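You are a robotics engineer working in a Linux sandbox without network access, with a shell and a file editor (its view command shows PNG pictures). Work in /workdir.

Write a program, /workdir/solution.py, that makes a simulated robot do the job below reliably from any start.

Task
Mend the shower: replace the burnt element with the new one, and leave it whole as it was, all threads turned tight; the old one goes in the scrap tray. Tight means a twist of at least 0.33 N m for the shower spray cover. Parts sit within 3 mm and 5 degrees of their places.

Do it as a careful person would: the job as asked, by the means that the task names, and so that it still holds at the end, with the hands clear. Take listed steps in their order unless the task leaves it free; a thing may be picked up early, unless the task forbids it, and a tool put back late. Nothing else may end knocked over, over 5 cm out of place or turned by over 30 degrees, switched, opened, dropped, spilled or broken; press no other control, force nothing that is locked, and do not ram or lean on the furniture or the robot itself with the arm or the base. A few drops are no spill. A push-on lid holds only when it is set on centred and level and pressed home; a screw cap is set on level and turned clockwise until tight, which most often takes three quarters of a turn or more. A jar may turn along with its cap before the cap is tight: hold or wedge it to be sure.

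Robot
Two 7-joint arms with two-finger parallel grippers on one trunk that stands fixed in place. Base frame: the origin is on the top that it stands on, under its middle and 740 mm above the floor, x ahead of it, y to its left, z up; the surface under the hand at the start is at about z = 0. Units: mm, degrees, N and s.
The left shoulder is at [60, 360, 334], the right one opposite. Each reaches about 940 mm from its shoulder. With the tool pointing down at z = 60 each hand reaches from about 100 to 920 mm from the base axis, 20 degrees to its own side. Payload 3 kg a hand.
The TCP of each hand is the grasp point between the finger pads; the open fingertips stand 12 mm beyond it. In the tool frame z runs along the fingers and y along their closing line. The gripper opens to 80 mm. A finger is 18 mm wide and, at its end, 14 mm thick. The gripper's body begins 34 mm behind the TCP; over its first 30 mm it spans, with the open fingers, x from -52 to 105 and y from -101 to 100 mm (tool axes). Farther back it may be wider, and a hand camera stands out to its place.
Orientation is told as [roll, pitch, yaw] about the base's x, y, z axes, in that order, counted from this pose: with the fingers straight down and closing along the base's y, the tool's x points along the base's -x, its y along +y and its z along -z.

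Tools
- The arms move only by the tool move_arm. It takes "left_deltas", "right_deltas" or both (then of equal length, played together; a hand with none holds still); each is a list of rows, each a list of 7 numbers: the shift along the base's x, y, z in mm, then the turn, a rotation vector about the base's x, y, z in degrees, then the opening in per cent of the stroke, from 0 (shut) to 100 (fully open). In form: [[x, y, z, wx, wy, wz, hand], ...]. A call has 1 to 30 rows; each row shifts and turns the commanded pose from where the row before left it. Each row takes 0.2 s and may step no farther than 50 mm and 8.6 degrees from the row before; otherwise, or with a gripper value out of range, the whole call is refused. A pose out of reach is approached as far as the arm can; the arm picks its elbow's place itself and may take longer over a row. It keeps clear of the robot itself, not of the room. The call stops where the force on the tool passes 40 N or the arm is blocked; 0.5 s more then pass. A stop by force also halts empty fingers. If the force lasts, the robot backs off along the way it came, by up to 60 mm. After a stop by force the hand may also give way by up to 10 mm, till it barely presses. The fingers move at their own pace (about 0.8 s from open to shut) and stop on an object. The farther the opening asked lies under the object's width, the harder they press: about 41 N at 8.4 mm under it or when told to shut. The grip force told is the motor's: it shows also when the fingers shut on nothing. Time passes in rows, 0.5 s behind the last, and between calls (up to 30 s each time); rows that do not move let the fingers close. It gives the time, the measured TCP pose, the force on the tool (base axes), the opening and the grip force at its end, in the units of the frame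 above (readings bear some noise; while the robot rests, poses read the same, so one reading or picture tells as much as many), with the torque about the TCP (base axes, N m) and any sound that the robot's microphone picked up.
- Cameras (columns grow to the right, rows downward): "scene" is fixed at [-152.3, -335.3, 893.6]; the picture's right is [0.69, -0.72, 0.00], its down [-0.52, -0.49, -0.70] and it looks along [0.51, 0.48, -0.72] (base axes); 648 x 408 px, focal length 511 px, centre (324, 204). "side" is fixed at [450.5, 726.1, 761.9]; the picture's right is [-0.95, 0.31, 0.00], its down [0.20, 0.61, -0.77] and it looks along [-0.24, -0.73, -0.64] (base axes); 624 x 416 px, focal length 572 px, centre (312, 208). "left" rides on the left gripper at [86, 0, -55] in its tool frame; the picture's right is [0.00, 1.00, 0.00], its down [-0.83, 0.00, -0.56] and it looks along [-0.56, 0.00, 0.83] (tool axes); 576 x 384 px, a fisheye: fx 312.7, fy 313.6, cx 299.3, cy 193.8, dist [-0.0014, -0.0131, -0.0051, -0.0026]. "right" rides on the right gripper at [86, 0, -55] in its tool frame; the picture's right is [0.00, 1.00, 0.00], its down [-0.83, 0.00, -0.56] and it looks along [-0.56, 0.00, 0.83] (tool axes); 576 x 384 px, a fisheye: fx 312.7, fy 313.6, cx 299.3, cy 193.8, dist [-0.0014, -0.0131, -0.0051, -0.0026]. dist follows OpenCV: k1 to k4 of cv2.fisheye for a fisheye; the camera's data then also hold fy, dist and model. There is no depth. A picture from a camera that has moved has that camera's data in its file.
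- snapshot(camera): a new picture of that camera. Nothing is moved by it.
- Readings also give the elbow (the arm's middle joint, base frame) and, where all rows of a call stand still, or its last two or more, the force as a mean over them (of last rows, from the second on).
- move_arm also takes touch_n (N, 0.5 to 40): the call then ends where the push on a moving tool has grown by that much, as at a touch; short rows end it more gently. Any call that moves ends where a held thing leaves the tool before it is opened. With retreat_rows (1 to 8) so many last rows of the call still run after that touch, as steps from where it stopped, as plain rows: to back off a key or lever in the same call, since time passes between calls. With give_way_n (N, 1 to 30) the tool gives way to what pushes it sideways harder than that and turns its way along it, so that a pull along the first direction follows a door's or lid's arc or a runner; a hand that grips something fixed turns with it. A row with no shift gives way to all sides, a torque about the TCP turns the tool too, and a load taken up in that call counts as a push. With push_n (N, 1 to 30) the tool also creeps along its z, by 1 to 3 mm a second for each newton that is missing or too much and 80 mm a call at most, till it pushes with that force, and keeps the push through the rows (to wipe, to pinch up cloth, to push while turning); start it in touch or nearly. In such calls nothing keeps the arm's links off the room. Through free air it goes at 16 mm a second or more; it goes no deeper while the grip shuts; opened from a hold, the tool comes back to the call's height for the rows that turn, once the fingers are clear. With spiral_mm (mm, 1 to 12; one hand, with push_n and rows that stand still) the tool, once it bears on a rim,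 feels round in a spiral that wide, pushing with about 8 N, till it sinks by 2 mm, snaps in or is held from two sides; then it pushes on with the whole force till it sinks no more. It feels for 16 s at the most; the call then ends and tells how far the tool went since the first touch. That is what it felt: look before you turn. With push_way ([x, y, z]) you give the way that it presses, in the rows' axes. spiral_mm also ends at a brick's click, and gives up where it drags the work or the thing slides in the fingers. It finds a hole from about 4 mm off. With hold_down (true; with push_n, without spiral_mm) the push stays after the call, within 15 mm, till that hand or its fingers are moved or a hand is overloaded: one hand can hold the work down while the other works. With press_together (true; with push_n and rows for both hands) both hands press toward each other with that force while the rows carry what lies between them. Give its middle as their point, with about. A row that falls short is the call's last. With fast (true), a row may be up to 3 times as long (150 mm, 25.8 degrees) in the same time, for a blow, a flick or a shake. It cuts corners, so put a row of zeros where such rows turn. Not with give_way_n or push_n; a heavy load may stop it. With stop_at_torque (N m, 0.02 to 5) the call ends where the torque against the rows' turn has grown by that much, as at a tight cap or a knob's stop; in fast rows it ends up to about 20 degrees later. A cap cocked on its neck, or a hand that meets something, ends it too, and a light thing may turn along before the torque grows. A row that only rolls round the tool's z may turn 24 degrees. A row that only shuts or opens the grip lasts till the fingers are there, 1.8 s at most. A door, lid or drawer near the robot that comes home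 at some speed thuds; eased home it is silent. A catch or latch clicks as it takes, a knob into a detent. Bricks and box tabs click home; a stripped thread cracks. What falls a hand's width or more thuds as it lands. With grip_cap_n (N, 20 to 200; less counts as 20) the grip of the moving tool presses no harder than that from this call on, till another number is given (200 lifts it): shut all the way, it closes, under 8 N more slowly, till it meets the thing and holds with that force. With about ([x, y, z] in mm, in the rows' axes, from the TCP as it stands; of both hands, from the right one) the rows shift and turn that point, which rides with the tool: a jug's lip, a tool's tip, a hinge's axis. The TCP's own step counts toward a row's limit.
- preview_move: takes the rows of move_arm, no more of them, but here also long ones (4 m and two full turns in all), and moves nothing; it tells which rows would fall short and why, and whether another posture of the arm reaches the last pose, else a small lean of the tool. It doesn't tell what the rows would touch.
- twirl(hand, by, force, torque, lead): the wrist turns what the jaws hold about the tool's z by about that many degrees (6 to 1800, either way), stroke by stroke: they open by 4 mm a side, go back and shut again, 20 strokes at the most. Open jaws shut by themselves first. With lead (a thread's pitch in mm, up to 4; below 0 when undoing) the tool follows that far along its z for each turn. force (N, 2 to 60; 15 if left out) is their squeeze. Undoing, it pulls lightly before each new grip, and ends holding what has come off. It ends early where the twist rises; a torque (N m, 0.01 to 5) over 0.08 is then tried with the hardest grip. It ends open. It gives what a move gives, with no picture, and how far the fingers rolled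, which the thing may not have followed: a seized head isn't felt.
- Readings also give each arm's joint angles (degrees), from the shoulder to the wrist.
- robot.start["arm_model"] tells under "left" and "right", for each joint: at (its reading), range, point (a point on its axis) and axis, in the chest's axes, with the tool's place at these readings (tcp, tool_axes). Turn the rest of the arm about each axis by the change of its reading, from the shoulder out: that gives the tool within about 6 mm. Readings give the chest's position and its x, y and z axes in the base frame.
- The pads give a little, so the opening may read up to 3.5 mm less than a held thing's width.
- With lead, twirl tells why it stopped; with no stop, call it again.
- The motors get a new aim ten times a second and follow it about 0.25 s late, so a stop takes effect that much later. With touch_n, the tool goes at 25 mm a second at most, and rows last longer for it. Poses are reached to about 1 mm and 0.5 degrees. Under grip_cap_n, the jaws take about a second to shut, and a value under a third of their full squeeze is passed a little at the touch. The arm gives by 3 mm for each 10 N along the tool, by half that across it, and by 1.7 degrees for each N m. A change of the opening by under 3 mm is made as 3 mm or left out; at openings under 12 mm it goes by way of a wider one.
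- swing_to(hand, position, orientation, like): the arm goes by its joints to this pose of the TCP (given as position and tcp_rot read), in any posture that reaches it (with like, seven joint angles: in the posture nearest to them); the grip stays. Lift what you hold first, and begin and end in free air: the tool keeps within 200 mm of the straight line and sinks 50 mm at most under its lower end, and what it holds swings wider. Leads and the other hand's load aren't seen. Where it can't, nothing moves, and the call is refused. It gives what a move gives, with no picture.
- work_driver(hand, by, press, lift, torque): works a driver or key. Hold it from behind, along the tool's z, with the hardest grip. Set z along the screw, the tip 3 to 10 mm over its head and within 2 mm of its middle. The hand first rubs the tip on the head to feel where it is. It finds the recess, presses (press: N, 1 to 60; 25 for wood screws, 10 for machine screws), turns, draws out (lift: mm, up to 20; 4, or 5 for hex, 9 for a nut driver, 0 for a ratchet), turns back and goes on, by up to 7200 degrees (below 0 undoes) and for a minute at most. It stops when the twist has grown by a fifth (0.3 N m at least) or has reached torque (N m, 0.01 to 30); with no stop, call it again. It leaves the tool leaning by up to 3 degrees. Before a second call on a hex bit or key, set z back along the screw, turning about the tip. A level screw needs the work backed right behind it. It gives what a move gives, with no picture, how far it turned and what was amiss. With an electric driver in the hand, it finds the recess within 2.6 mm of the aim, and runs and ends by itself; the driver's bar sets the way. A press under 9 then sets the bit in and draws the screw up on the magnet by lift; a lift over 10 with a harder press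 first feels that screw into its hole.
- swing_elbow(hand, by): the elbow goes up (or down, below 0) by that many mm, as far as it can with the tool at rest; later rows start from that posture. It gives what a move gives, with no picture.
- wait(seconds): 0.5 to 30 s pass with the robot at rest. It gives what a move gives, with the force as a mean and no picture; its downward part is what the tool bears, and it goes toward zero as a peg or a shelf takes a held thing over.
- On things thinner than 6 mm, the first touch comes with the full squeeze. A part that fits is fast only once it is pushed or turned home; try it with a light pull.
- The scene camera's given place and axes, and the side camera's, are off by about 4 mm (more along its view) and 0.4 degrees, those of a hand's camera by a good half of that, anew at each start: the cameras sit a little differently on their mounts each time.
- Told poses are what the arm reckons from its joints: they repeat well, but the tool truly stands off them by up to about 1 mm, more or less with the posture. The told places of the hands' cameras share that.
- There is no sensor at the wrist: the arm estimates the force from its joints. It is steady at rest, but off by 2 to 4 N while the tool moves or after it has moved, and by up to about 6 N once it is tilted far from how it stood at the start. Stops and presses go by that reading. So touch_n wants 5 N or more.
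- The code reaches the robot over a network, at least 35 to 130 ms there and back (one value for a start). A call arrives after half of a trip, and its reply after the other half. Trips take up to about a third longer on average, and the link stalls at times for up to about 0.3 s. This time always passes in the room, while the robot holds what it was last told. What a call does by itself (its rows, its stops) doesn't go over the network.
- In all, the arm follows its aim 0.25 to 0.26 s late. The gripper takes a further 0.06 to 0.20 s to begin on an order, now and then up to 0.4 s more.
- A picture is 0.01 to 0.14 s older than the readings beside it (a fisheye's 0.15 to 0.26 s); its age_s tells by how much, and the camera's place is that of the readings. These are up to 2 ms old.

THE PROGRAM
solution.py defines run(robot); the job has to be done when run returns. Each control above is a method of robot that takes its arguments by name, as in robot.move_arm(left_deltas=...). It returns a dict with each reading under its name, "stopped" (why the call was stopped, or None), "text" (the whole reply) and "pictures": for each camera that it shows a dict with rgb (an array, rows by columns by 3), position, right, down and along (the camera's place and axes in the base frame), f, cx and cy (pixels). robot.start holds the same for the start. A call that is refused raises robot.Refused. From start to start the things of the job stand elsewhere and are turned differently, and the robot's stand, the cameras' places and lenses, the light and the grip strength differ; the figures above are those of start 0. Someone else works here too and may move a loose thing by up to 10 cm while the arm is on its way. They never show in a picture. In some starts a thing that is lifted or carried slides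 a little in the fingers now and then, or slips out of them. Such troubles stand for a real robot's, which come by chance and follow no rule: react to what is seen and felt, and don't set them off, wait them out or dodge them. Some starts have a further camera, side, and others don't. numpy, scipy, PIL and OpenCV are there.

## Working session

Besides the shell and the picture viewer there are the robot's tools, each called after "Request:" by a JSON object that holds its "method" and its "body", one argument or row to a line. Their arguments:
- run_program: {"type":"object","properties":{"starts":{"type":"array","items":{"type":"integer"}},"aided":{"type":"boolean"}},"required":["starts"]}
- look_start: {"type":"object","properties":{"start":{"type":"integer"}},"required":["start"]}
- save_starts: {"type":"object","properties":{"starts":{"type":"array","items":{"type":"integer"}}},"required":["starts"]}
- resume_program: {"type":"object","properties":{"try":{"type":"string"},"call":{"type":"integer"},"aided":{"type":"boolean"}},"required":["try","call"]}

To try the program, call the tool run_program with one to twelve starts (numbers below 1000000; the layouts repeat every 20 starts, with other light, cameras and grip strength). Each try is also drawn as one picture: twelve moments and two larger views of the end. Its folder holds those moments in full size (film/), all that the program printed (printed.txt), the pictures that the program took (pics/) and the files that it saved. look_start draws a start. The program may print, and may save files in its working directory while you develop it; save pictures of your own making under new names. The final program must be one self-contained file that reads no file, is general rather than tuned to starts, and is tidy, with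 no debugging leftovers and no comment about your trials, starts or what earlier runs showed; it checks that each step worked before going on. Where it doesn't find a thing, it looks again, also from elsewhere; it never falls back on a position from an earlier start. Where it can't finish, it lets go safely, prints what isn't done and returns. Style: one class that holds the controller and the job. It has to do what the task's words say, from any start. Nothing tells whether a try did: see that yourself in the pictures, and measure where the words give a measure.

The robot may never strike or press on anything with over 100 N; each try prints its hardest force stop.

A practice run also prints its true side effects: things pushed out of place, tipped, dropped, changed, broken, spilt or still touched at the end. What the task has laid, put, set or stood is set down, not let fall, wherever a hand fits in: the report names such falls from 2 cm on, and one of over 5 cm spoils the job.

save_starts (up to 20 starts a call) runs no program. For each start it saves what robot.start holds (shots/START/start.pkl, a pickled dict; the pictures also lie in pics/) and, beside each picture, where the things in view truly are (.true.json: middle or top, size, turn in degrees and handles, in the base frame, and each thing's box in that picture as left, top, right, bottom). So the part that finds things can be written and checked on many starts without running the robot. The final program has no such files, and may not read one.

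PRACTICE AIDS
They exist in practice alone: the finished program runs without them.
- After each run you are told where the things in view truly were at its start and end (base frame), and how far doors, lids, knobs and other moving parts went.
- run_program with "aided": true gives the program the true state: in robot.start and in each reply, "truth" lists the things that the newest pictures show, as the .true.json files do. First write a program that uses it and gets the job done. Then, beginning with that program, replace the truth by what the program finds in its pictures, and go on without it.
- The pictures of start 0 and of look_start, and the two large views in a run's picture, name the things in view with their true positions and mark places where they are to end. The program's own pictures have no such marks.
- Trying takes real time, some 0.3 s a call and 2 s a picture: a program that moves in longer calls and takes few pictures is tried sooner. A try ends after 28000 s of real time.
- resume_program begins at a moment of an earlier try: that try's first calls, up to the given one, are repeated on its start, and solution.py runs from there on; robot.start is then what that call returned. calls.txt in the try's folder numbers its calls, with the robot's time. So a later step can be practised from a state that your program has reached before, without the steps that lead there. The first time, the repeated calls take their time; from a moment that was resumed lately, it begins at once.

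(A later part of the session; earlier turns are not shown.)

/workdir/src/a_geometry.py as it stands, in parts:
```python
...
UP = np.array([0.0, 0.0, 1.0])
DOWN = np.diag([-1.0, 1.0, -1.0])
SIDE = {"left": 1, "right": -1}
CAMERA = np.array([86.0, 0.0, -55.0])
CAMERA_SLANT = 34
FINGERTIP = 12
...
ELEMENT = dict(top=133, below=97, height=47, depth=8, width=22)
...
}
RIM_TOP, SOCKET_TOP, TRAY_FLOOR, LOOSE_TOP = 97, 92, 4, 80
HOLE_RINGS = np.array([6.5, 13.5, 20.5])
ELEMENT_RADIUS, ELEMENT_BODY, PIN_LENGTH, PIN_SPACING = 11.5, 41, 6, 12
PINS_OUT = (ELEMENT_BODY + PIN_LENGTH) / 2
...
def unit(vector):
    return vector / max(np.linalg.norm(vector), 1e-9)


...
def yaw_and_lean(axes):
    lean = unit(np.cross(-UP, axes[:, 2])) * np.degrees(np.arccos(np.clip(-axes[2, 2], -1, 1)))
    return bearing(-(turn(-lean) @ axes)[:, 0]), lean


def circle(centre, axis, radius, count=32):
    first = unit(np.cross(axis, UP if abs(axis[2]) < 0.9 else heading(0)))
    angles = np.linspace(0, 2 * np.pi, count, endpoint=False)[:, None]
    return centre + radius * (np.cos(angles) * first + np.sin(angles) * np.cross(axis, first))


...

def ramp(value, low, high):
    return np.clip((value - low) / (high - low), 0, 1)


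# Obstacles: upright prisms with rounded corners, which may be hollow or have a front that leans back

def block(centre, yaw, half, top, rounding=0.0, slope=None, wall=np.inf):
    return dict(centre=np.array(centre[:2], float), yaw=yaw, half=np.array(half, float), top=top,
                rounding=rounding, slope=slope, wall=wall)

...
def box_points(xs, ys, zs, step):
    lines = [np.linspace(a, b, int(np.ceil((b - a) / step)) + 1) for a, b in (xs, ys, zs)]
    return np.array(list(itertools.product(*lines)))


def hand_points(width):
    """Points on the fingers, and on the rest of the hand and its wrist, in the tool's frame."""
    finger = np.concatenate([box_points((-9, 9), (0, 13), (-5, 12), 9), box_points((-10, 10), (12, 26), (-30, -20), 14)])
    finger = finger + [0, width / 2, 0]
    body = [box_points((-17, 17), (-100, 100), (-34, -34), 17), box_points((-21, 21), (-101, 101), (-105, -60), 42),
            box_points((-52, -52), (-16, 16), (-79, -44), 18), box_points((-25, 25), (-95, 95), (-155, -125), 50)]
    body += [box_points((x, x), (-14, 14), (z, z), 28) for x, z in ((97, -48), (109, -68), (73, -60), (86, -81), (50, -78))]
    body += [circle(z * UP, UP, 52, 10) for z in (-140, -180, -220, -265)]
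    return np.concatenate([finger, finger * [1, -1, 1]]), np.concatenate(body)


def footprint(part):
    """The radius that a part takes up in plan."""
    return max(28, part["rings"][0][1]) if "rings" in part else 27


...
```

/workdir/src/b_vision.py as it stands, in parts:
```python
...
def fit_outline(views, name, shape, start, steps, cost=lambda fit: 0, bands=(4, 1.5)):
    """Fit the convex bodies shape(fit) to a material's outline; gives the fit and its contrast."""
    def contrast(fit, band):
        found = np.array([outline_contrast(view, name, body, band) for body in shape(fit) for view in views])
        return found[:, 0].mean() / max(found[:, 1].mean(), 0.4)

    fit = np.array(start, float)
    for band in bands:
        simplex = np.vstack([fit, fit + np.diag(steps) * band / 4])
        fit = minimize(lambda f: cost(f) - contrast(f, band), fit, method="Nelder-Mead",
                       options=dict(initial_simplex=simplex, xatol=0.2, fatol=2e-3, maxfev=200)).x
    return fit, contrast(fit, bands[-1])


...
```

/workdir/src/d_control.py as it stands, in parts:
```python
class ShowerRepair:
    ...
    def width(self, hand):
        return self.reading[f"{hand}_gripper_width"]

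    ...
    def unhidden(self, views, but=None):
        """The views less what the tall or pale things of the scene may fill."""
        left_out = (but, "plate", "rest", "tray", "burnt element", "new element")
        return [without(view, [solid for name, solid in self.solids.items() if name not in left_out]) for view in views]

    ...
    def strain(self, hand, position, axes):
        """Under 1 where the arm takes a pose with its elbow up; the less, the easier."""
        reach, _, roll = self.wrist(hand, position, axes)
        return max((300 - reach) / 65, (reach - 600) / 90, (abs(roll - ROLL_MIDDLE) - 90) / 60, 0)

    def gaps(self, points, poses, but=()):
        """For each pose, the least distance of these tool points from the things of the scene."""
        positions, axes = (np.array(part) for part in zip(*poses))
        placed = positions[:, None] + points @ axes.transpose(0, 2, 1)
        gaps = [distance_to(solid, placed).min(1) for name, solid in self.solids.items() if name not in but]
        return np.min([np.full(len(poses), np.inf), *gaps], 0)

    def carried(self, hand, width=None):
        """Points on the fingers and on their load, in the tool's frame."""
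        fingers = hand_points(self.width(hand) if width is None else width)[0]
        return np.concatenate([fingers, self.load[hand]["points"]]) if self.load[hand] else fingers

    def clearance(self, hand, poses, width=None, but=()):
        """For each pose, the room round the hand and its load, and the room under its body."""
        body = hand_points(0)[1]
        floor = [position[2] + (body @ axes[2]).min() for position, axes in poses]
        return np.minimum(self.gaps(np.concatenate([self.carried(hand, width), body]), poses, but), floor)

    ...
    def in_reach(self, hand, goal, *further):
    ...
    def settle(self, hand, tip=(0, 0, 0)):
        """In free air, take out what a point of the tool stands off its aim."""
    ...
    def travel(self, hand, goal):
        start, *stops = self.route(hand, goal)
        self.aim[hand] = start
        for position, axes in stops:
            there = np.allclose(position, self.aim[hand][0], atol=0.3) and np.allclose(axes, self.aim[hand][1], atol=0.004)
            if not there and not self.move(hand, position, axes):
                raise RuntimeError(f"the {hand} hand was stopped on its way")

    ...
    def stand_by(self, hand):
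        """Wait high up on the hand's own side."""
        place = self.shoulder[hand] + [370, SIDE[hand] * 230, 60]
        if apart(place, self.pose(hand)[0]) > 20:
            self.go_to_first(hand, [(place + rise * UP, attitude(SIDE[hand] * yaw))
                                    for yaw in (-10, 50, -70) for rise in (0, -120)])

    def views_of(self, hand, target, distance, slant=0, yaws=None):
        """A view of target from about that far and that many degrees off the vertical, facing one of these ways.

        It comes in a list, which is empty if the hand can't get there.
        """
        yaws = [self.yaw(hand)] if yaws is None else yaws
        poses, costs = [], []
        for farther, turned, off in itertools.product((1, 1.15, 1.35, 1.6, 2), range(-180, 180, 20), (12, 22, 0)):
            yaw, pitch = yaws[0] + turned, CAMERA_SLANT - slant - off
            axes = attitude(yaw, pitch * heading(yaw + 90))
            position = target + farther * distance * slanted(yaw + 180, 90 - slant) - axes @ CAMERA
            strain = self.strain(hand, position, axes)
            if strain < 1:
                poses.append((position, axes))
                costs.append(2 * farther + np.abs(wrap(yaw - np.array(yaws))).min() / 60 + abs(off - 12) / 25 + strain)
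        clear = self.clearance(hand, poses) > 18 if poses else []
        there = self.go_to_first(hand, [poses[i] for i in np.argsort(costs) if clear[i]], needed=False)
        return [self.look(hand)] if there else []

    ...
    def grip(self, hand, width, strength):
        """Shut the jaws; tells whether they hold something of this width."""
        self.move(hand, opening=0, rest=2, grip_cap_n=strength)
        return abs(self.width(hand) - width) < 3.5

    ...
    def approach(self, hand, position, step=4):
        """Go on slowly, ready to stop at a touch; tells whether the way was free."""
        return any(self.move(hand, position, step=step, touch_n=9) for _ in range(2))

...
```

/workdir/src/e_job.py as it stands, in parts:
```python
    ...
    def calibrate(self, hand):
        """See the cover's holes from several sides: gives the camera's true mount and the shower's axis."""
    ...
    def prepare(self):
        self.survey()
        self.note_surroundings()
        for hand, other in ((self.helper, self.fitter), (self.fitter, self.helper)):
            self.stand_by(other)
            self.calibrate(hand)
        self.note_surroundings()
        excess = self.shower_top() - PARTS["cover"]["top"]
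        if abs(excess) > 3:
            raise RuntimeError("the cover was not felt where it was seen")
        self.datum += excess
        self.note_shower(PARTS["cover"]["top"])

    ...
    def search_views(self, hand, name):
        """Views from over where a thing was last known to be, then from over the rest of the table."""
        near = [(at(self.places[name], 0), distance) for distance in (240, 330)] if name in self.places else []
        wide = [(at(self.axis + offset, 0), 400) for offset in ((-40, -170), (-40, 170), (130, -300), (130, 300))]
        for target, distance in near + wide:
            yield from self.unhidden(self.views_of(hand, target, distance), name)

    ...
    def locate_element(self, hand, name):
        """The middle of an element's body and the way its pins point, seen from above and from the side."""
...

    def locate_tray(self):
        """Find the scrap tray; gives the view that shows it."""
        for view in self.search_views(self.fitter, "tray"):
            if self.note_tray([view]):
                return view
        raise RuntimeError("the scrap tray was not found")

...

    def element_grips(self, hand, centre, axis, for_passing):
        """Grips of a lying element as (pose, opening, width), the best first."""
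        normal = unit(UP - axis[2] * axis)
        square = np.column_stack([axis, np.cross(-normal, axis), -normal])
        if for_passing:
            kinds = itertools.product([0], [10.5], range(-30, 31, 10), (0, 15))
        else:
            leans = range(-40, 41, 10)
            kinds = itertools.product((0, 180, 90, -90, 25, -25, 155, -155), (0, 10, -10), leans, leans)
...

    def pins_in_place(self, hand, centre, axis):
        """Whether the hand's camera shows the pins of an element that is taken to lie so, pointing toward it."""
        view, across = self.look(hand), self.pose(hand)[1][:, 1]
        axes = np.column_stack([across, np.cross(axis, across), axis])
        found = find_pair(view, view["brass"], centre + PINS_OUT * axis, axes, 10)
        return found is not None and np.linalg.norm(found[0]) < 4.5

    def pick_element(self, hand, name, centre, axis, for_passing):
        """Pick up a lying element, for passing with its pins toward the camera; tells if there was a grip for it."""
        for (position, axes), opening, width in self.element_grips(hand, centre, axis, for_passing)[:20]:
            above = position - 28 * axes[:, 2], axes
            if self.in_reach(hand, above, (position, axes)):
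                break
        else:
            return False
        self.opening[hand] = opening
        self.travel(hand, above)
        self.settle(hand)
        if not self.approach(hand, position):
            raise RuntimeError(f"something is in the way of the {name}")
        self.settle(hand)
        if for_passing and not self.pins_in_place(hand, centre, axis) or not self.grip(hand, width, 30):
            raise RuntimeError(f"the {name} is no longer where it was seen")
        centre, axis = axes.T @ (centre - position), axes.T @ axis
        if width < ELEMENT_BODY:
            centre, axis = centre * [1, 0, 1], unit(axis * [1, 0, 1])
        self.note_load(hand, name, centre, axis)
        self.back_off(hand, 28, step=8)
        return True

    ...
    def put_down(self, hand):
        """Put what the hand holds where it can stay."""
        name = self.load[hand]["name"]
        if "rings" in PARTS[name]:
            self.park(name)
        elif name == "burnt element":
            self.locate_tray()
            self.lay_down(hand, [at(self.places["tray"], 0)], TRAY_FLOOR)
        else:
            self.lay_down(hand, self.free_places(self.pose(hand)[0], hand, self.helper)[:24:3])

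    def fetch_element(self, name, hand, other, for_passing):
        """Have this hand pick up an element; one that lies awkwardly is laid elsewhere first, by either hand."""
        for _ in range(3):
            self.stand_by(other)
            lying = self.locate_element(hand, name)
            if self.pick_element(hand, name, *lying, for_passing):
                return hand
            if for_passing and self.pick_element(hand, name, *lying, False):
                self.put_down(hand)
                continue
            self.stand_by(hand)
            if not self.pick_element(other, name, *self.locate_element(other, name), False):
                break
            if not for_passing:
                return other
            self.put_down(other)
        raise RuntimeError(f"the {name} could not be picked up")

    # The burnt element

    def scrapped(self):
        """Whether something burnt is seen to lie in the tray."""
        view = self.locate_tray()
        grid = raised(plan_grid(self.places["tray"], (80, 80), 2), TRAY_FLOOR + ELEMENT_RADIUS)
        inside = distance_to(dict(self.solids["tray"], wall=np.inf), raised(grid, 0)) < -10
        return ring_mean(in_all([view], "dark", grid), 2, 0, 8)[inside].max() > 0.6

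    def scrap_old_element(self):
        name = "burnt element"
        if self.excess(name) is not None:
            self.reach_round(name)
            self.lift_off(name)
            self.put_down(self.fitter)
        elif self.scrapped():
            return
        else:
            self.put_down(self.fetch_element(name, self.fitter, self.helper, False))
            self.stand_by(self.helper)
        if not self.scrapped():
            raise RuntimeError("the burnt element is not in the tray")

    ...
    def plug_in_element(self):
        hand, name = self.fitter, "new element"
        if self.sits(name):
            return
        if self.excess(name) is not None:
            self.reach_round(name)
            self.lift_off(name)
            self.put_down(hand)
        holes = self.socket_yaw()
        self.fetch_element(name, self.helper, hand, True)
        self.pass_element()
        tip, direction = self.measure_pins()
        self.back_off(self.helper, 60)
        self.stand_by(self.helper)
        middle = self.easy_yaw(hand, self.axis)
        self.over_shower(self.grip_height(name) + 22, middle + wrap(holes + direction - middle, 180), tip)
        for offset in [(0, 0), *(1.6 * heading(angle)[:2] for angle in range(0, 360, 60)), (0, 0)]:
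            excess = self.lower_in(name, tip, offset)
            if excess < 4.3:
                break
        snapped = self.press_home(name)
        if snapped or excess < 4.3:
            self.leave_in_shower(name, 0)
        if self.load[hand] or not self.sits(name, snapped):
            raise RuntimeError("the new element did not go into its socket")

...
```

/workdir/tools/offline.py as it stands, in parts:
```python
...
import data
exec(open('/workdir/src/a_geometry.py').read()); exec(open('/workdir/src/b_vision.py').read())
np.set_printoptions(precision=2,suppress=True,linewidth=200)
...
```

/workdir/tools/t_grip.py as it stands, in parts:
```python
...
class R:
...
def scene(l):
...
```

```bash
cd /workdir; cat tools/mock.py tools/devlog.py tools/t_grip.py tools/replay.py tools/build.sh tools/lg.sh tools/br.sh tools/show.py tools/data.py; cat /tmp/t.py
```

```text
"""A crude stand-in for the robot, to shake out slips of the pen: python3 tools/mock.py layout slip_rate seed"""
import sys, random, numpy as np, importlib.util
sys.path.insert(0,'/workdir/tools'); from data import truth
spec=importlib.util.spec_from_file_location('solution','/workdir/solution.py'); S=importlib.util.module_from_spec(spec); spec.loader.exec_module(S)
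from scipy.spatial.transform import Rotation as Rot
L,RATE,SEED=int(sys.argv[1]),float(sys.argv[2]),int(sys.argv[3]); random.seed(SEED)
T=truth(L); P=S.PARTS; UP=S.UP; at=S.at
AX=np.array(T['shower spray cover']['centre'][:2],float); TRAY=AX+[-15,185]
class Robot:
    class Refused(Exception): pass
    def __init__(s):
        s.t=0; s.n=0; s.cmd={h:(np.array([640.,250*d,400]),S.attitude(0)) for h,d in S.SIDE.items()}; s.now=dict(s.cmd)
        s.w=dict.fromkeys(S.SIDE,80.); s.held=dict.fromkeys(S.SIDE); s.j={h:s.est(h) for h in S.SIDE}; s.F=dict.fromkeys(S.SIDE,0.)
        s.stack=['burnt element','chamber','strainer','cover']; s.rise=0; s.loose=0
        e=T['new element']; s.table={'new element':(at(e['centre'],11.5),S.heading(e['yaw']+90+180*(SEED%2)))}
        s.start=dict(s.reply(),**{'chest position':[0,0,334],'arm_model':{h:{'point':[None,np.array([60,360*d,0.])]} for h,d in S.SIDE.items()}})
    def est(s,h):
        p,R=s.cmd[h]; return S.SIDE[h]*(S.yaw_and_lean(R)[0]-S.bearing(p-207*R[:,2]-[60,360*S.SIDE[h],0]))
    def top(s): return (P[s.stack[-1]]['top']+s.rise*(s.stack[-1]=='cover')+s.loose) if s.stack else 92
    def reply(s,**k):
        r=dict(t=s.t,stopped=None,text='',heard=None); r.update(k)
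        for h,(p,R) in s.now.items():
            r.update({h+'_position':p.round(1).tolist(),h+'_tcp_rot':Rot.from_matrix(R@S.DOWN).as_euler('xyz',degrees=True).round(1).tolist(),h+'_wrist_force':[0,0,s.F[h]],h+'_gripper_width':s.w[h],h+'_grasp_force':0,h+'_joint angles':[0]*6+[s.j[h]]})
        return r
    def preview_move(s,**k): return dict(text='every row is in reach')
    def snapshot(s,camera):
        p,R=s.now[camera]; s.t+=.3; M=np.array([[0,1,0],[-0.8284,0,-0.5602],[-0.5602,0,0.8284]])@R.T
        return dict(pictures={camera:dict(rgb=np.full((384,576,3),99,np.uint8),position=p+R@S.CAMERA,right=M[0],down=M[1],along=M[2],f=312,fy=312,cx=299,cy=193,dist=[0,0,0,0])})
    def twirl(s,hand,**k): s.rise=0; s.t+=25; s.held[hand]=None; s.w[hand]=70; return s.reply(stopped='the twist rose to the torque asked for')
    def release(s,h,drop=False):
        name=s.held[h]; s.held[h]=None; p,R=s.now[h]
        if name in s.stack or name in s.held.values(): return
        if S.apart(p,AX)<5 and name!='burnt element': s.stack.append(name); s.rise=6.3; s.loose=1.4*('push' in P[name] and not s.snapped)
        else:
            c=p+R@s.rel[0]; a=R@s.rel[1]
            if S.apart(c,AX)<110: c=c+[130,0,0]
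            s.table[name]=(at(c,11.5),S.heading(S.bearing(a)))
    def move_arm(s,touch_n=None,grip_cap_n=None,stop_at_torque=None,**k):
        (key,rows),=k.items(); h=key[:-7]; heard=None; s.t+=.6; s.n+=1; assert 1<=len(rows)<=30
        for r in rows:
            w=np.array(r[3:6]); p,R=s.cmd[h]; assert all(type(v) is float for v in r),r
            if np.linalg.norm(r[:3])>50 or np.linalg.norm(w)>(24 if np.linalg.norm(np.cross(w,R[:,2]))<.5 else 8.6) or not 0<=r[6]<=100: print('ROW',r); raise SystemExit
            s.t+=.2; before=s.est(h); p,R=s.cmd[h]=(p+r[:3],S.turn(w)@R); s.j[h]+=S.wrap(s.est(h)-before)
            if not -209<s.j[h]<119 and abs(R[2,2])>.9: print('J7',h,round(s.j[h]),p.round())
            name=s.held[h]; near=S.apart(p,AX)<5; low,high=-99,9999
            if name in s.stack:
                if name=='cover': s.rise=min(6.3,s.rise+w[2]/180)
                if name=='cover' and s.rise<6: low=high=s.z0+(s.rise-s.r0)
                elif p[2]>s.z0+8: s.stack.pop(); s.loose=0; s.snapped=False
            elif name and near: low=P[name]['top']-P[name]['depth']+P[name].get('thread',0)+1.4*('push' in P[name] and not s.snapped)
            elif name: low=P[name]['height']-P[name]['depth'] if 'rings' in P[name] else 4*(S.apart(p,TRAY)<50)-(S.element_points(*s.rel)@R[2]).min()
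            elif near and s.w[h]<10: low=s.top()+12
            q=at(p,np.clip(p[2],low,high)); s.F[h]=3.3*(q[2]-p[2]); s.now[h]=(q,R)
            if near and s.F[h]>22:
                if name and 'push' in P[name] and not s.snapped: s.snapped=True; heard='snap'
                elif not name and s.loose: s.loose=0; heard='snap'
            if s.F[h]>(touch_n or 40): s.cmd[h]=s.now[h]; s.F[h]=0; return s.reply(stopped='touch')
            want=r[6]*.8
            if name and want>s.w[h]+1: s.release(h); name=None
            elif name and name not in s.stack and q[2]>low+3 and random.random()<RATE: print('   (slip)',name,q.round()); s.release(h); s.w[h]=0; s.cmd[h]=s.now[h]; return s.reply(stopped='left the tool')
            if not name:
                got=None
                if want<5 and s.w[h]>25:
                    o=[x for x in S.SIDE if x!=h][0]
                    if near and s.stack and q[2]-12<s.top(): got=s.stack[-1]; s.z0=q[2]; s.r0=s.rise; s.rel=(12.5*UP,UP)
                    elif s.held[o] and np.linalg.norm(s.now[o][0]-q)<40: got=s.held[o]; s.rel=(12.5*UP,UP)
                    for n,(c,a) in list(s.table.items()):
                        if S.apart(c,q)<16 and q[2]<70: got=n; s.rel=(R.T@(c-q),R.T@a) if 'rings' not in P[n] else (0*UP,UP); del s.table[n]
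                s.held[h]=got; s.snapped=False
                s.w[h]=want if not got else 46 if 'element' in got and abs(s.rel[1][1])>.8 else P[got]['width']
        return s.reply(heard=heard)
R=Robot()
S.past_the_hand=lambda *a:None; S.without=lambda v,*a:v
S.find_shower=lambda v:AX.copy(); S.find_leaflet=lambda v:S.block((AX[0]+335,48),0,(100,230),270,slope=2.0)
S.find_cradle=lambda v,a:dict(plate=S.block(a,0,(64,86),15),cheeks=S.block(a,0,(42,72),67),pipe=S.block(a+[70,0],0,(36,11),68))
S.find_board=lambda v,name,*a:(TRAY,0) if name=='red' else (AX+[-31,-176],0)
S.loose_things=lambda v,look,*a,**k:[at(c,14) for n,(c,_) in R.table.items() if P[n]['look']==look]
S.spray_holes=lambda v,t:t; S.fit_mount=lambda *a:(np.zeros(6),AX.copy(),0)
S.find_standing=lambda v,part,near:next((c[:2] for n,(c,_) in R.table.items() if P[n] is part and S.apart(c,near)<15),None)
S.find_lying=lambda v,look,near,reach=20:next(((c,a) for n,(c,a) in R.table.items() if 'element' in n and P[n]['look']==look and S.apart(c,near)<reach),None)
S.find_pair=lambda *a:(np.array([.3,.8]),80.)
S.in_any=lambda v,name,g:((g[...,0]>0)&(g[...,0]<AX[0]+230)&(abs(g[...,1])<560))*1.
S.in_all=lambda v,name,g:(np.linalg.norm(g[...,:2]-R.table.get('burnt element',(np.zeros(3),))[0][:2],axis=-1)<12)*1.
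import traceback; S.ValueError=type("Never",(Exception,),{})
S.run(R); print('layout',L,'t',round(R.t),'calls',R.n,R.stack,R.rise,{n:c[:2].round().tolist() for n,(c,_) in R.table.items()},'tray',TRAY)


# ---- development logging (never in the final file) ----
import inspect as _inspect, traceback as _tb, time as _time
_LOG = []
def _fmt(x, d=0):
    if isinstance(x, dict): return '<view>' if 'light' in x else '{' + ','.join(f'{k}:{_fmt(v)}' for k, v in x.items()) + '}'
    if isinstance(x, np.ndarray):
        if x.shape == (3, 3):
            y, l = yaw_and_lean(x); return f'R({y:.0f};{l[0]:.0f},{l[1]:.0f})'
        return '[' + ' '.join(f'{v:.1f}' if abs(v) > 2 else f'{v:.2f}' for v in x.ravel()) + ']' if x.size <= 8 else f'<{x.shape}>'
    if isinstance(x, (list, tuple)): return '(' + ', '.join(_fmt(v) for v in x) + ')' if len(x) <= 5 else f'<{len(x)}>'
    if isinstance(x, (float, np.floating)): return f'{x:.2f}'
    return str(x)
_depth = [0]
def _log(s): _LOG.append('  ' * _depth[0] + s)
def _wrap(name, f):
    def g(*a, **k):
        _log(f'{name}({", ".join([_fmt(v) for v in a if not isinstance(v, ShowerRepair)] + [n + "=" + _fmt(v) for n, v in k.items()])})')
        _depth[0] += 1; n = len(_LOG)
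        try: r = f(*a, **k)
        except Exception as e:
            _log(f'!! {type(e).__name__}: {e}'); raise
        finally: _depth[0] -= 1
        if r is not None:
            if len(_LOG) == n: _LOG[-1] += ' -> ' + _fmt(r)
            else: _log(f'{name} -> ' + _fmt(r))
        return r
    return g
_QUIET = set('pose force width heard unhidden wrist easy_yaw strain gaps clearance waypoints rows route move shift look check_load grip_height note_shower free_places searching element_grips relax let_go take_up travel settle'.split())
for _n, _f in list(vars(ShowerRepair).items()):
    if _inspect.isfunction(_f) and not _n.startswith('_') and _n not in _QUIET and not _inspect.isgeneratorfunction(_f): setattr(ShowerRepair, _n, _wrap(_n, _f))
for _n in [n for n in globals() if n.startswith('find_')] + ['spray_holes', 'fit_mount', 'loose_things']:
    globals()[_n] = _wrap(_n, globals()[_n])
_fo = fit_outline
def fit_outline(*a, **k):
    r = _fo(*a, **k); _log('outline ' + _fmt(r)); return r
class _Proxy:
    def __init__(s, robot): s.r = robot; s.start = robot.start; s.Refused = robot.Refused; s.n = 0; s.job = None; s.states = {}
    def __getattr__(s, name):
        def call(**k):
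            s.n += 1
            r = getattr(s.r, name)(**k)
            h = k.get('hand') or k.get('camera') or ('left' if 'left_deltas' in k else 'right')
            if name == 'preview_move':
                if 'every row' not in r['text']: _log(f'#{s.n} preview {r["text"][:200]!r}')
                return r
            rows = k.get(h + '_deltas', [])
            o = ' '.join(f'{a}={v}' for a, v in k.items() if not a.endswith('deltas') and a not in ('hand', 'camera'))
            ex = {a: v for a, v in r.items() if not a.startswith(('left_', 'right_', 'chest')) and 'joints allow' not in a and a not in ('t', 'text', 'pictures', 'truth', 'stops so far') and v}
            if name == 'snapshot':
                r0, r = r, dict(s.job.reading, pictures=r['pictures'], truth=r.get('truth')); _log(f'#{s.n} snap {h}')
            elif h in SIDE:
                _log(f'#{s.n} {name[:5]} {h[0]} n{len(rows)} {o} t{r["t"]:.0f} {r[h + "_position"]} {r[h + "_tcp_rot"]} F{r.get(h + "_mean force", r[h + "_wrist_force"])} w{r[h + "_gripper_width"]} g{r[h + "_grasp_force"]} J{[round(j) for j in r[h + "_joint angles"]]} {ex or ""}'.replace(', ', ','))
            if name == 'snapshot':
                s.states[s.n] = dict(hand=h, mount=s.job.mount[h].tolist(), tint=[float(t) for t in s.job.tint.get(h, [])], width=r[h + '_gripper_width'],
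                                     poses={a: (r[a + '_position'], r[a + '_tcp_rot']) for a in SIDE}, origin=[float(v) for v in r['pictures'][h]['position']],
                                     solids={a: {b: (c.tolist() if isinstance(c, np.ndarray) else c) for b, c in v.items()} for a, v in s.job.solids.items()},
                                     stack=[f.function for f in _inspect.stack()[1:14] if f.function not in ('g', 'call')], truth=r.get('truth'))
                if r.get('truth'):
                    _log('   T ' + '; '.join(f'{t["name"].replace("shower ", "")} {t["centre"]} y{t["yaw"]:.0f} t{t["tilt"]}'.replace('.0', '').replace(', ', ',') for t in r['truth'] if 'centre' in t and 'leaflet' not in t['name']))
            return r
        return call
def run(robot):
    import pickle
    p = _Proxy(robot); job = p.job = ShowerRepair(p)
    try: job.mend()
    except Exception:
        _LOG.append(_tb.format_exc()); print('FAILED', _tb.format_exc().splitlines()[-1], 'call', p.n)
    finally:
        open('log.txt', 'w').write('\n'.join(_LOG) + '\n'); pickle.dump(p.states, open('states.pkl', 'wb'))
import sys, numpy as np, importlib.util, time
sys.path.insert(0,'/workdir/tools'); from data import truth
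spec=importlib.util.spec_from_file_location('solution','/workdir/solution.py'); S=importlib.util.module_from_spec(spec); spec.loader.exec_module(S)
globals().update({k:v for k,v in vars(S).items() if not k.startswith('__')})
np.set_printoptions(precision=1,suppress=True,linewidth=200)
PINS={0:70,1:38,2:-44,3:-110,4:102,5:180,6:(153,22),7:0,8:92,9:-22,10:121,11:16,12:123,13:19,14:-43,15:48,16:-80,17:(138,29),18:12,19:79}
class R:
    start={'chest position':[0,0,334],'arm_model':{h:{'point':[None,np.array([60,360*d,0.])]} for h,d in SIDE.items()},**{h+'_position':[0,0,0] for h in SIDE},**{h+'_tcp_rot':[0,0,0] for h in SIDE}}
def scene(l):
    T=truth(l); j=ShowerRepair(R); a=j.axis=np.array(T['shower spray cover']['centre'][:2],float); j.note_shower(97)
    j.solids.update(plate=block(a,0,(64,86),15),cheeks=block(a,0,(42,72),67),pipe=block(a+[70,0],0,(36,11),68),rest=block(a+[-31,-176],0,(25,50),20),
        tray=block(a+[-15,185],0,(50,60),30,rounding=10,wall=4),leaflet=block((a[0]+335,48),0,(100,230),270,slope=2.0))
    j.helper,j.fitter=sorted(SIDE,key=lambda h:apart(a,j.shoulder[h])-20*SIDE[h])
    p=PINS[l]; return j,np.array(T['new element']['centre'],float),slanted(*(p if isinstance(p,tuple) else (p,0)))
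"""exec this: load the program's own views of a dev run."""
import pickle, glob, os, json
exec(open('/workdir/tools/offline.py').read())
from mont import montage
def rundir(run, start): return sorted(glob.glob(f'/workdir/runs/*{run}_start{start}'))[-1]
def snaps(d):
    st = pickle.load(open(d + '/states.pkl', 'rb'))
    fs = [f for f in sorted(glob.glob(d + '/pics/*.png'), key=lambda f: int(os.path.basename(f).split('_')[0])) if not os.path.basename(f).startswith('000_')]
    assert len(fs) == len(st), (len(fs), len(st))
    for (n, s), f in zip(sorted(st.items()), fs): s['file'] = f; s['n'] = n
    return st
def view_of(s):
    v = mkview(s['file'], s['tint'] or None, s['width'])
    tool = v['tool']; v = corrected(v, np.array(s['mount'])); v['seen'] = past_the_hand(v, *tool, s['width'])
    v['solids'] = {a: {b: np.array(c) if isinstance(c, list) else c for b, c in x.items()} for a, x in s['solids'].items()}
    v['truth'] = {t['name']: t for t in s['truth'] or []}; v['state'] = s
    return v
def unhid(v, but=None):
    return without(v, [s for n, s in v['solids'].items() if n not in (but, 'plate', 'rest', 'tray', 'element')])
def bgr(v): return np.ascontiguousarray(v['rgb'][..., ::-1]).astype(np.uint8)
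#!/bin/bash
cd /workdir; cat src/[a-e]_*.py > solution.py
[ "$1" = dev ] && cat tools/devlog.py >> solution.py
python3 -c "import solution" && python3 -m pyflakes solution.py 2>/dev/null; rm -rf __pycache__; wc -l solution.py
#!/bin/bash
# lg.sh run start [from] [to]
f=$(ls -d /workdir/runs/*${1}_start$2)/log.txt
sed -n "${3:-1},${4:-\$}p" $f | cut -c1-${W:-230}
#!/bin/bash
# brief log
f=$(ls -d /workdir/runs/*${1}_start$2)/log.txt
grep -v "^ *#[0-9]* move_" $f | grep -v -e in_reach -e go_to_first -e "^ *T " -e "look_at ->" -e find_leaflet -e find_cradle -e note_ -e "approach" -e spray_holes| sed 's/{top:[^}]*}/P/; s/^\( *\)\1/\1/' | cut -c1-${W:-170}
# show.py run start cols scale n1 n2 ... [c]
exec(open('/workdir/tools/replay.py').read())
run, start, cols, sc = sys.argv[1], sys.argv[2], int(sys.argv[3]), float(sys.argv[4])
st = snaps(rundir(run, start)); cl = 'c' in sys.argv[5:]
ims, labs = [], []
for n in [int(a) for a in sys.argv[5:] if a != 'c']:
    v = view_of(st[n])
    for im in [bgr(v)] + ([classes(unhid(v))] if cl else []):
        ims.append(cv2.resize(im, None, fx=sc, fy=sc, interpolation=cv2.INTER_AREA if sc < 1 else cv2.INTER_CUBIC)); labs.append(f'{n} {st[n]["stack"][1:3]}')
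cv2.imwrite('/workdir/v/show.png', montage(ims, cols, labs))
import sys,glob,json,os; sys.path.insert(0,'/workdir/tools')
from cam import *; from mont import montage
def truth(s):
    T={}
    for f in glob.glob(f'/workdir/shots/{s%20}/pics/*.true.json'):
        for t in json.load(open(f))['things']: T[t['name']]=t
    return T
def pics(run): return [f for f in sorted(glob.glob(f'/workdir/runs/{run}/pics/*.png'),key=lambda f:int(os.path.basename(f).split('_')[0])) if '/000_' not in f]
exec(open('/workdir/tools/t_grip.py').read())
rng=np.random.default_rng(0)
for l in (17,18,2,5,7,14,15,12):
    j,c,axis=scene(l); c=c-3*axis
    def ev(x,endways):
        yaw,lx,ly,along,depth=x
        axes=attitude(yaw,(lx,ly,0)); d=np.degrees(np.arcsin(abs(axis@axes[:,1])))
        if (d<72 if endways else d>30) or abs(axis@axes[:,2])>.7 or abs(along)>14 or not 0<=depth<=9: return -99,None
        r=np.radians(d); half=23.5*np.sin(r)+9*np.cos(r) if endways else (11.5+9*np.sin(r))/np.cos(r)
        pos=c+(3 if endways else along)*axis-depth*axes[:,2]; f,b=hand_points(2*half+8); P=[(pos,axes),(pos-12*axes[:,2],axes),(pos-25*axes[:,2],axes)]
        tip=min(j.gaps(f,P).min(),pos[2]+(f@axes[2]).min()); room=min(j.gaps(b,P).min(),pos[2]+(b@axes[2]).min())
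        return min(tip+4,room),(round(tip,1),round(room,1),round(d),[round(j.strain(h,pos,axes),1) for h in (j.helper,j.fitter)])
    for endways in (0,1):
        X=rng.uniform([-180,-50,-50,-14,0],[180,50,50,14,9],(1200,5)); v=np.array([ev(x,endways)[0] for x in X]); out=[]
        for x in X[np.argsort(-v)[:4]]:
            b=ev(x,endways)
            for k in range(150):
                y=x+rng.normal(size=5)*[6,5,5,3,1.5]*(1-k/170); e=ev(y,endways)
                if e[0]>b[0]: x,b=y,e
            out.append((b[0],x,b[1]))
        for o in sorted(out,key=lambda o:-o[0])[:2]: print(l,'end' if endways else 'side',round(o[0],1),o[1],[float(v) if not isinstance(v,list) else [float(u) for u in v] for v in o[2]] if o[2] else None)
```

```bash
cd /workdir; python3 - <<'EOF'
import re
p='src/e_job.py'; s=open(p).read()
a=s.index('    def element_grips(self'); b=s.index('    def pins_in_place(self')
new='''    def rate_grip(self, hand, centre, axis, way):
        """Cost, room, pose, opening and held width of one way to grip a lying element."""
        spin, roll, pitch, along, depth, margin = way
        normal = unit(UP - axis[2] * axis)
        square = np.column_stack([axis, np.cross(-normal, axis), -normal])
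        axes = square @ Rotation.from_euler("XYZ", (roll, -pitch, spin), degrees=True).as_matrix()
        sine = abs(axis @ axes[:, 1])
        cosine, endways = np.sqrt(max(0, 1 - sine ** 2)), sine > 0.75
        half = PINS_OUT * sine + 9 * cosine if endways else (ELEMENT_RADIUS + 9 * sine) / cosine
        position = centre + (PIN_LENGTH / 2 if endways else along) * axis - depth * axes[:, 2]
        poses = [(position - back * axes[:, 2], axes) for back in (0, 12, 25)]
        fingers, body = finger_points(2 * (half + margin)), BODY_POINTS
        tips, room = (min(self.gaps(points, poses, ELEMENTS).min(), position[2] + (points @ axes[2]).min() + spare)
                      for points, spare in ((fingers, 3), (body, 0)))
        floor = position[2] + (fingers @ axes[2]).min()
        cost = (np.hypot(roll, pitch) / 8 + abs(along) / 10 + (depth - margin) / 4
                + (3 + 60 * cosine ** 2 if endways else 25 * sine ** 2) + 4 * self.strain(hand, position, axes) ** 2
                + 1.5 * max(0, 6 - tips) + 0.6 * max(0, 18 - room) + 3 * max(0, 7 - room) + 5 * max(0, 2 - floor))
        return cost, min(tips + 6, room), poses[0], 2 * (half + margin), 2 * PINS_OUT - 1 if endways else ELEMENT["width"]

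    def element_grips(self, hand, centre, axis, for_passing):
        """Grips of a lying element as (pose, opening, width), the best first."""
        def cost(way):
            return self.rate_grip(hand, centre, axis, way)[0]

        if for_passing:
            ways = itertools.product([0], range(-30, 31, 10), (0, 15), [10.5], (4.5, 6.5), (9.5, 5))
        else:
            leans = range(-40, 41, 20)
            ways = sorted(itertools.product((0, 90, 180, -90), leans, leans, (-9, 0, 9), [7], [6]), key=cost)[:12]
            limits = (-360, 360), (-55, 55), (-45, 45), (-13, 13), (4.5, 9), (4, 9.5)
            ways = [refine(cost, way, (12, 10, 10, 4, 2, -2), limits) for way in ways]
        grips = sorted((self.rate_grip(hand, centre, axis, way) for way in ways), key=lambda grip: grip[0])
        least, most = (9, 1) if for_passing else (3, 1.5)
        return [grip[2:] for grip in grips if grip[1] > least and self.strain(hand, *grip[2]) < most]

'''
s=s[:a]+new+s[b:]
open(p,'w').write(s)

p='src/a_geometry.py'; s=open(p).read()
a=s.index('def hand_points(width):'); b=s.index('def footprint(part):')
new='''FINGER_POINTS = np.concatenate([
    box_points((-9, 9), (0, 13), (-5, 12), 9), box_points((-10, 10), (12, 26), (-30, -20), 14)])
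BODY_POINTS = np.concatenate([
    box_points((-17, 17), (-100, 100), (-34, -34), 17), box_points((-21, 21), (-101, 101), (-105, -60), 42),
    box_points((-52, -52), (-16, 16), (-79, -44), 18), box_points((-25, 25), (-95, 95), (-155, -125), 50),
    *[[(x, -14, z), (x, 14, z)] for x, z in ((97, -48), (109, -68), (73, -60), (86, -81), (50, -78))],
    *[circle(z * UP, UP, 52, 10) for z in (-140, -180, -220, -265)]])


def finger_points(width):
    """Points on both fingers, in the tool's frame."""
    finger = FINGER_POINTS + [0, width / 2, 0]
    return np.concatenate([finger, finger * [1, -1, 1]])


'''
s=s[:a]+new+s[b:]
s=s.replace('''def ramp(value, low, high):
    return np.clip((value - low) / (high - low), 0, 1)
''','''def ramp(value, low, high):
    return np.clip((value - low) / (high - low), 0, 1)


def refine(cost, start, steps, limits=None):
    """A least cost close to start, sought in steps of about these sizes."""
    options = dict(initial_simplex=np.vstack([start, start + np.diag(steps)]), xatol=0.2, fatol=2e-3, maxfev=200)
    return minimize(cost, start, method="Nelder-Mead", bounds=limits, options=options).x
''')
s=s.replace('RIM_TOP, SOCKET_TOP,','ELEMENTS = "burnt element", "new element"\nRIM_TOP, SOCKET_TOP,')
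open(p,'w').write(s)

p='src/b_vision.py'; s=open(p).read()
old=s[s.index('        simplex = np.vstack([fit'):s.index('    return fit, contrast(fit, bands[-1])')]
s=s.replace(old,'        fit = refine(lambda tried: cost(tried) - contrast(tried, band), fit, np.array(steps) * band / 4)\n')
open(p,'w').write(s)

p='src/d_control.py'; s=open(p).read()
s=s.replace('fingers = hand_points(self.width(hand) if width is None else width)[0]','fingers = finger_points(self.width(hand) if width is None else width)')
s=s.replace('''        body = hand_points(0)[1]
        floor = [position[2] + (body @ axes[2]).min() for position, axes in poses]
        return np.minimum(self.gaps(np.concatenate([self.carried(hand, width), body]), poses, but), floor)''','''        floor = [position[2] + (BODY_POINTS @ axes[2]).min() for position, axes in poses]
        return np.minimum(self.gaps(np.concatenate([self.carried(hand, width), BODY_POINTS]), poses, but), floor)''')
s=s.replace('left_out = (but, "plate", "rest", "tray", "burnt element", "new element")','left_out = (but, "plate", "rest", "tray", *ELEMENTS)')
open(p,'w').write(s)
EOF
grep -n hand_points src/*; tools/build.sh
cat > /tmp/t2.py <<'EOF'
exec(open('/workdir/tools/t_grip.py').read())
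for l in range(20):
    j,c,axis=scene(l); c=c-3*axis; out=f'{l:2d} {j.helper[0]}'
    t=time.time()
    for h,fp in ((j.helper,True),(j.helper,False),(j.fitter,False)):
        g=j.element_grips(h,c,axis,fp)
        if g:
            (p,R),o,w=g[0]; f=finger_points(o); P=[(p-b*R[:,2],R) for b in (0,12,25)]
            out+=f' | n{len(g)} {S.yaw_and_lean(R)[0]:.0f} {S.yaw_and_lean(R)[1][:2].round()} o{o:.0f} w{w:.0f} sk{np.degrees(np.arcsin(min(1,abs(axis@R[:,1])))):.0f} d{(c-p)@R[:,2]:.0f} tip{j.gaps(f,P).min():.1f} room{j.gaps(BODY_POINTS,P).min():.0f} s{j.strain(h,p,R):.1f}'
            if fp or h==j.helper: break
        else: out+=' | -'
    print(out,f'{time.time()-t:.0f}s')
EOF
python3 /tmp/t2.py
```

```text
1468 solution.py
 0 l | n12 -110 [ 0. -0.] o42 w22 sk0 d4 tip29.9 room30 s0.0 0sTraceback (most recent call last):
  File "/tmp/t2.py", line 3, in <module>
    j,c,axis=scene(l); c=c-3*axis; out=f'{l:2d} {j.helper[0]}'
             ~~~~~^^^
  File "<string>", line 10, in scene
  File "/workdir/solution.py", line 518, in __init__
    self.reading = robot.start
                   ^^^^^^^^^^^
AttributeError: 'numpy.ndarray' object has no attribute 'start'. Did you mean: 'sort'?
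```

```bash
cd /workdir; sed -i 's/(p,R)/(p,A)/; s/b\*R\[:,2\],R/b*A[:,2],A/; s/yaw_and_lean(R)/yaw_and_lean(A)/g; s/@R\[/@A[/g; s/strain(h,p,R)/strain(h,p,A)/' /tmp/t2.py; python3 /tmp/t2.py
```

```text
 0 l | n12 -110 [ 0. -0.] o42 w22 sk0 d4 tip29.9 room30 s0.0 0s
 1 l | n12 -142 [ 0. -0.] o42 w22 sk0 d4 tip12.9 room30 s0.0 0s
 2 l | - | n6 71 [ 19. -11.] o58 w46 sk65 d9 tip6.0 room18 s1.2 5s
 3 l | - | n12 -105 [ 0. -0.] o42 w22 sk5 d5 tip8.0 room18 s0.0 5s
 4 r | - | n12 97 [-1. 10.] o44 w22 sk5 d9 tip11.5 room18 s0.4 5s
 5 r | - | n12 91 [-28.  -0.] o66 w46 sk89 d9 tip-0.9 room11 s0.0 5s
 6 l | - | n12 -117 [ 8. 14.] o68 w46 sk84 d9 tip18.3 room38 s0.0 5s
 7 l | - | n12 178 [ -1. -41.] o33 w22 sk1 d17 tip-1.3 room17 s1.1 5s
 8 l | n12 -88 [ 0. -0.] o42 w22 sk0 d4 tip15.0 room30 s0.0 0s
 9 l | - | n12 -13 [ 0. -1.] o45 w22 sk9 d5 tip30.9 room18 s0.3 5s
10 l | - | n11 154 [-0.  0.] o47 w22 sk33 d5 tip6.0 room31 s0.0 4s
11 l | n12 -164 [ 0. -0.] o42 w22 sk0 d4 tip55.2 room20 s0.0 0s
12 l | - | n12 117 [ 0. -0.] o44 w22 sk6 d6 tip22.5 room17 s0.3 5s
13 l | - | n12 -71 [12.  4.] o66 w46 sk90 d5 tip28.8 room18 s0.0 5s
14 r | - | n6 140 [ 8. -9.] o32 w22 sk3 d9 tip15.2 room7 s0.9 5s
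15 r | - | n12 41 [-10.  -1.] o44 w22 sk7 d8 tip22.9 room18 s0.8 5s
16 l | n4 100 [15.  3.] o33 w22 sk0 d9 tip7.5 room27 s1.0 0s
17 r | - | n12 -2 [-24.   4.] o38 w22 sk18 d9 tip4.2 room10 s0.0 5s
18 l | - | n11 -97 [29. -2.] o69 w46 sk72 d9 tip6.0 room11 s0.0 4s
19 l | n12 -101 [ 0. -0.] o42 w22 sk0 d4 tip17.4 room30 s0.0 0s
```

```bash
cd /workdir; python3 - <<'EOF'
p='src/e_job.py'; s=open(p).read()
a=s.index('    def rate_grip(self'); b=s.index('    def pins_in_place(self')
new='''    def rate_grip(self, hand, centre, axis, way):
        """One way to grip a lying element, with the room that it leaves and what it costs."""
        spin, roll, pitch, along, depth, margin = way
        normal = unit(UP - axis[2] * axis)
        square = np.column_stack([axis, np.cross(-normal, axis), -normal])
        axes = square @ Rotation.from_euler("XYZ", (roll, -pitch, spin), degrees=True).as_matrix()
        sine = min(1, abs(axis @ axes[:, 1]))
        cosine, endways = np.sqrt(1 - sine ** 2), sine > 0.75
        half = PINS_OUT * sine + 9 * cosine if endways else (ELEMENT_RADIUS + 9 * sine) / cosine
        skew = 1.5 * cosine if endways else sine
        position = centre + (PIN_LENGTH / 2 if endways else along) * axis - depth * axes[:, 2]
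        fingers, strain = finger_points(2 * (half + margin)), self.strain(hand, position, axes)
        poses = [(position - back * axes[:, 2], axes) for back in (0, 12, 25)]
        tips, floor = self.gaps(fingers, poses, ELEMENTS).min(), position[2] + (fingers @ axes[2]).min()
        room = min(self.gaps(BODY_POINTS, poses, ELEMENTS).min(), position[2] + (BODY_POINTS @ axes[2]).min())
        awkward = np.hypot(roll, pitch) / 8 + abs(along) / 10 + (depth - margin) / 4 + 8 * endways + 4 * strain ** 2
        cramped = np.maximum(0, [6 - tips, 18 - room, 7 - room, 2 - floor]) @ [1.5, 0.6, 3, 5]
        return dict(pose=poses[0], opening=2 * (half + margin), width=2 * PINS_OUT if endways else ELEMENT["width"],
                    cost=awkward + cramped + 25 * skew ** 2 + 150 * skew ** 4, room=min(tips + 6, room), strain=strain)

    def element_grips(self, hand, centre, axis, for_passing):
        """Grips of a lying element, the best first; for passing, its pins point toward the hand's camera."""
        def cost(way):
            return self.rate_grip(hand, centre, axis, way)["cost"]

        if for_passing:
            ways = itertools.product([0], range(-30, 31, 10), (0, 15), [10.5], (4.5, 6.5), (9.5, 5))
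        else:
            leans = range(-40, 41, 20)
            ways = sorted(itertools.product((0, 90, 180, -90), leans, leans, (-9, 0, 9), [7], [6]), key=cost)[:12]
            limits = (-360, 360), (-55, 55), (-45, 45), (-13, 13), (4.5, 9), (4, 9.5)
            ways = [refine(cost, way, (12, 10, 10, 4, 2, -2), limits) for way in ways]
        grips = [self.rate_grip(hand, centre, axis, way) for way in sorted(ways, key=cost)]
        room, strain = (9, 1) if for_passing else (3, 1.5)
        return [grip for grip in grips if grip["room"] > room and grip["strain"] < strain]

'''
s=s[:a]+new+s[b:]
old=s[s.index('        """Pick up a lying element, for passing'):s.index('        self.travel(hand, above)\n        self.settle(hand)\n        if not self.approach(hand, position)')]
s=s.replace(old,'''        """Pick up a lying element; tells whether there was a grip for it."""
        for grip in self.element_grips(hand, centre, axis, for_passing)[:20]:
            (position, axes), width = grip["pose"], grip["width"]
            above = position - 28 * axes[:, 2], axes
            if self.in_reach(hand, above, grip["pose"]):
                break
        else:
            return False
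        self.opening[hand] = grip["opening"]
''')
a=s.index('    def fetch_element(self'); b=s.index('    # The burnt element')
s=s[:a]+'''    def pick_anyhow(self, name, lying):
        """Have the hand with the better grip pick up an element; gives that hand."""
        costs = {hand: min([np.inf] + [grip["cost"] for grip in self.element_grips(hand, *lying, False)])
                 for hand in SIDE}
        for hand in sorted(SIDE, key=costs.get):
            if self.pick_element(hand, name, *self.locate_element(hand, name), False):
                return hand
        raise RuntimeError(f"there is no grip for the {name} where it lies")

    def pick_for_passing(self, name):
        """Have the helper pick up an element; one that lies awkwardly is laid elsewhere first."""
        for _ in range(4):
            lying = self.locate_element(self.helper, name)
            if self.pick_element(self.helper, name, *lying, True):
                return
            self.put_down(self.pick_anyhow(name, lying))
        raise RuntimeError(f"the {name} could not be laid ready for passing")

'''+s[b:]
s=s.replace('''            self.put_down(self.fetch_element(name, self.fitter, self.helper, False))
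            self.stand_by(self.helper)
''','''            self.put_down(self.pick_anyhow(name, self.locate_element(self.fitter, name)))
''')
s=s.replace('self.fetch_element(name, self.helper, hand, True)','self.pick_for_passing(name)')
open(p,'w').write(s)
EOF
grep -n "stand_by" src/*.py
```

```text
src/d_control.py:203:    def stand_by(self, hand):
src/e_job.py:71:            self.stand_by(other)
src/e_job.py:590:        self.stand_by(self.helper)
src/e_job.py:614:            self.stand_by(hand)
```

```bash
cd /workdir; python3 - <<'EOF'
p='src/a_geometry.py'; s=open(p).read()
s=s.replace('SIDE = {"left": 1, "right": -1}\n','SIDE = {"left": 1, "right": -1}\nOTHER = {"left": "right", "right": "left"}\n')
open(p,'w').write(s)
p='src/d_control.py'; s=open(p).read()
s=s.replace('''        It comes in a list, which is empty if the hand can't get there.
        """
''','''        It comes in a list, which is empty if the hand can't get there. The other hand makes way.
        """
        self.stand_by(OTHER[hand])
''')
open(p,'w').write(s)
p='src/e_job.py'; s=open(p).read()
s=s.replace('''        for hand, other in ((self.helper, self.fitter), (self.fitter, self.helper)):
            self.stand_by(other)
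            self.calibrate(hand)
''','''        for hand in (self.helper, self.fitter):
            self.calibrate(hand)
''')
s=s.replace('''    def locate_tray(self):
        """Find the scrap tray; gives the view that shows it."""
        for view in self.search_views(self.fitter, "tray"):''','''    def locate_tray(self, hand):
        """Find the scrap tray; gives the view that shows it."""
        for view in self.search_views(hand, "tray"):''')
s=s.replace('            self.locate_tray()\n','            self.locate_tray(hand)\n').replace('view = self.locate_tray()','view = self.locate_tray(self.fitter)')
open(p,'w').write(s)
EOF
tools/build.sh
cat > /tmp/t2.py <<'EOF'
exec(open('/workdir/tools/t_grip.py').read())
for l in range(20):
    j,c,axis=scene(l); c=c-3*axis; out=f'{l:2d} {j.helper[0]}'
    if j.element_grips(j.helper,c,axis,True): print(out,'direct'); continue
    for h in (j.helper,j.fitter):
        g=j.element_grips(h,c,axis,False)
        if g:
            n=len(g); g=g[0]; (p,A),o,w=g['pose'],g['opening'],g['width']; f=finger_points(o); P=[(p-b*A[:,2],A) for b in (0,12,25)]
            out+=f' | c{g["cost"]:.0f} {S.yaw_and_lean(A)[0]:.0f} {S.yaw_and_lean(A)[1][:2].round()} o{o:.0f} w{w:.0f} sk{np.degrees(np.arcsin(min(1,abs(axis@A[:,1])))):.0f} tip{j.gaps(f,P).min():.1f} room{j.gaps(BODY_POINTS,P).min():.0f} s{j.strain(h,p,A):.1f}'
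        else: out+=' | -'
    print(out)
EOF
python3 /tmp/t2.py
```

```text
1469 solution.py
 0 l direct
 1 l direct
 2 l | c34 52 [ 17. -17.] o57 w47 sk84 tip-2.6 room18 s1.5 | c33 52 [ 17. -17.] o57 w47 sk84 tip-2.7 room18 s1.4
 3 l | c-1 -106 [ 0. -1.] o43 w22 sk4 tip7.4 room18 s0.0 | c0 70 [-7.  2.] o42 w22 sk0 tip7.6 room28 s0.3
 4 r | c2 97 [-2. 10.] o44 w22 sk5 tip11.6 room18 s0.3 | c2 -89 [12.  6.] o46 w22 sk10 tip11.9 room18 s0.0
 5 r | c26 91 [-28.  -0.] o66 w47 sk89 tip-0.9 room11 s0.0 | c22 -82 [-19.   1.] o68 w47 sk82 tip1.3 room14 s0.0
 6 l | c4 -28 [27.  3.] o44 w22 sk5 tip6.0 room36 s0.0 | c14 -13 [25. 28.] o47 w22 sk14 tip2.4 room36 s0.9
 7 l | c24 178 [ -1. -41.] o33 w22 sk1 tip-1.3 room17 s1.1 | c19 177 [ -1. -40.] o33 w22 sk2 tip-1.5 room17 s0.0
 8 l direct
 9 l direct
10 l | c12 -59 [-0.  0.] o31 w22 sk0 tip-0.8 room31 s0.0 | c16 121 [-7. 12.] o31 w22 sk0 tip-0.7 room41 s0.6
11 l direct
12 l | c0 119 [ 0. -0.] o43 w22 sk4 tip21.9 room18 s0.3 | c23 32 [-15.  30.] o66 w47 sk86 tip13.4 room7 s1.0
13 l direct
14 r | c13 137 [  8. -11.] o31 w22 sk0 tip10.3 room7 s1.0 | c10 140 [  8. -10.] o35 w22 sk3 tip14.0 room7 s0.0
15 r | c5 41 [-6. -2.] o43 w22 sk7 tip21.6 room18 s0.9 | c3 -129 [ 17. -21.] o42 w22 sk2 tip12.1 room18 s0.0
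16 l direct
17 r | c13 159 [-20.  26.] o34 w22 sk7 tip5.8 room7 s0.0 | c13 -21 [-20.  26.] o34 w22 sk7 tip5.8 room7 s0.0
18 l | c24 91 [14.  2.] o68 w47 sk79 tip6.0 room8 s1.1 | c20 91 [14.  2.] o68 w47 sk79 tip6.0 room7 s0.4
19 l direct
```

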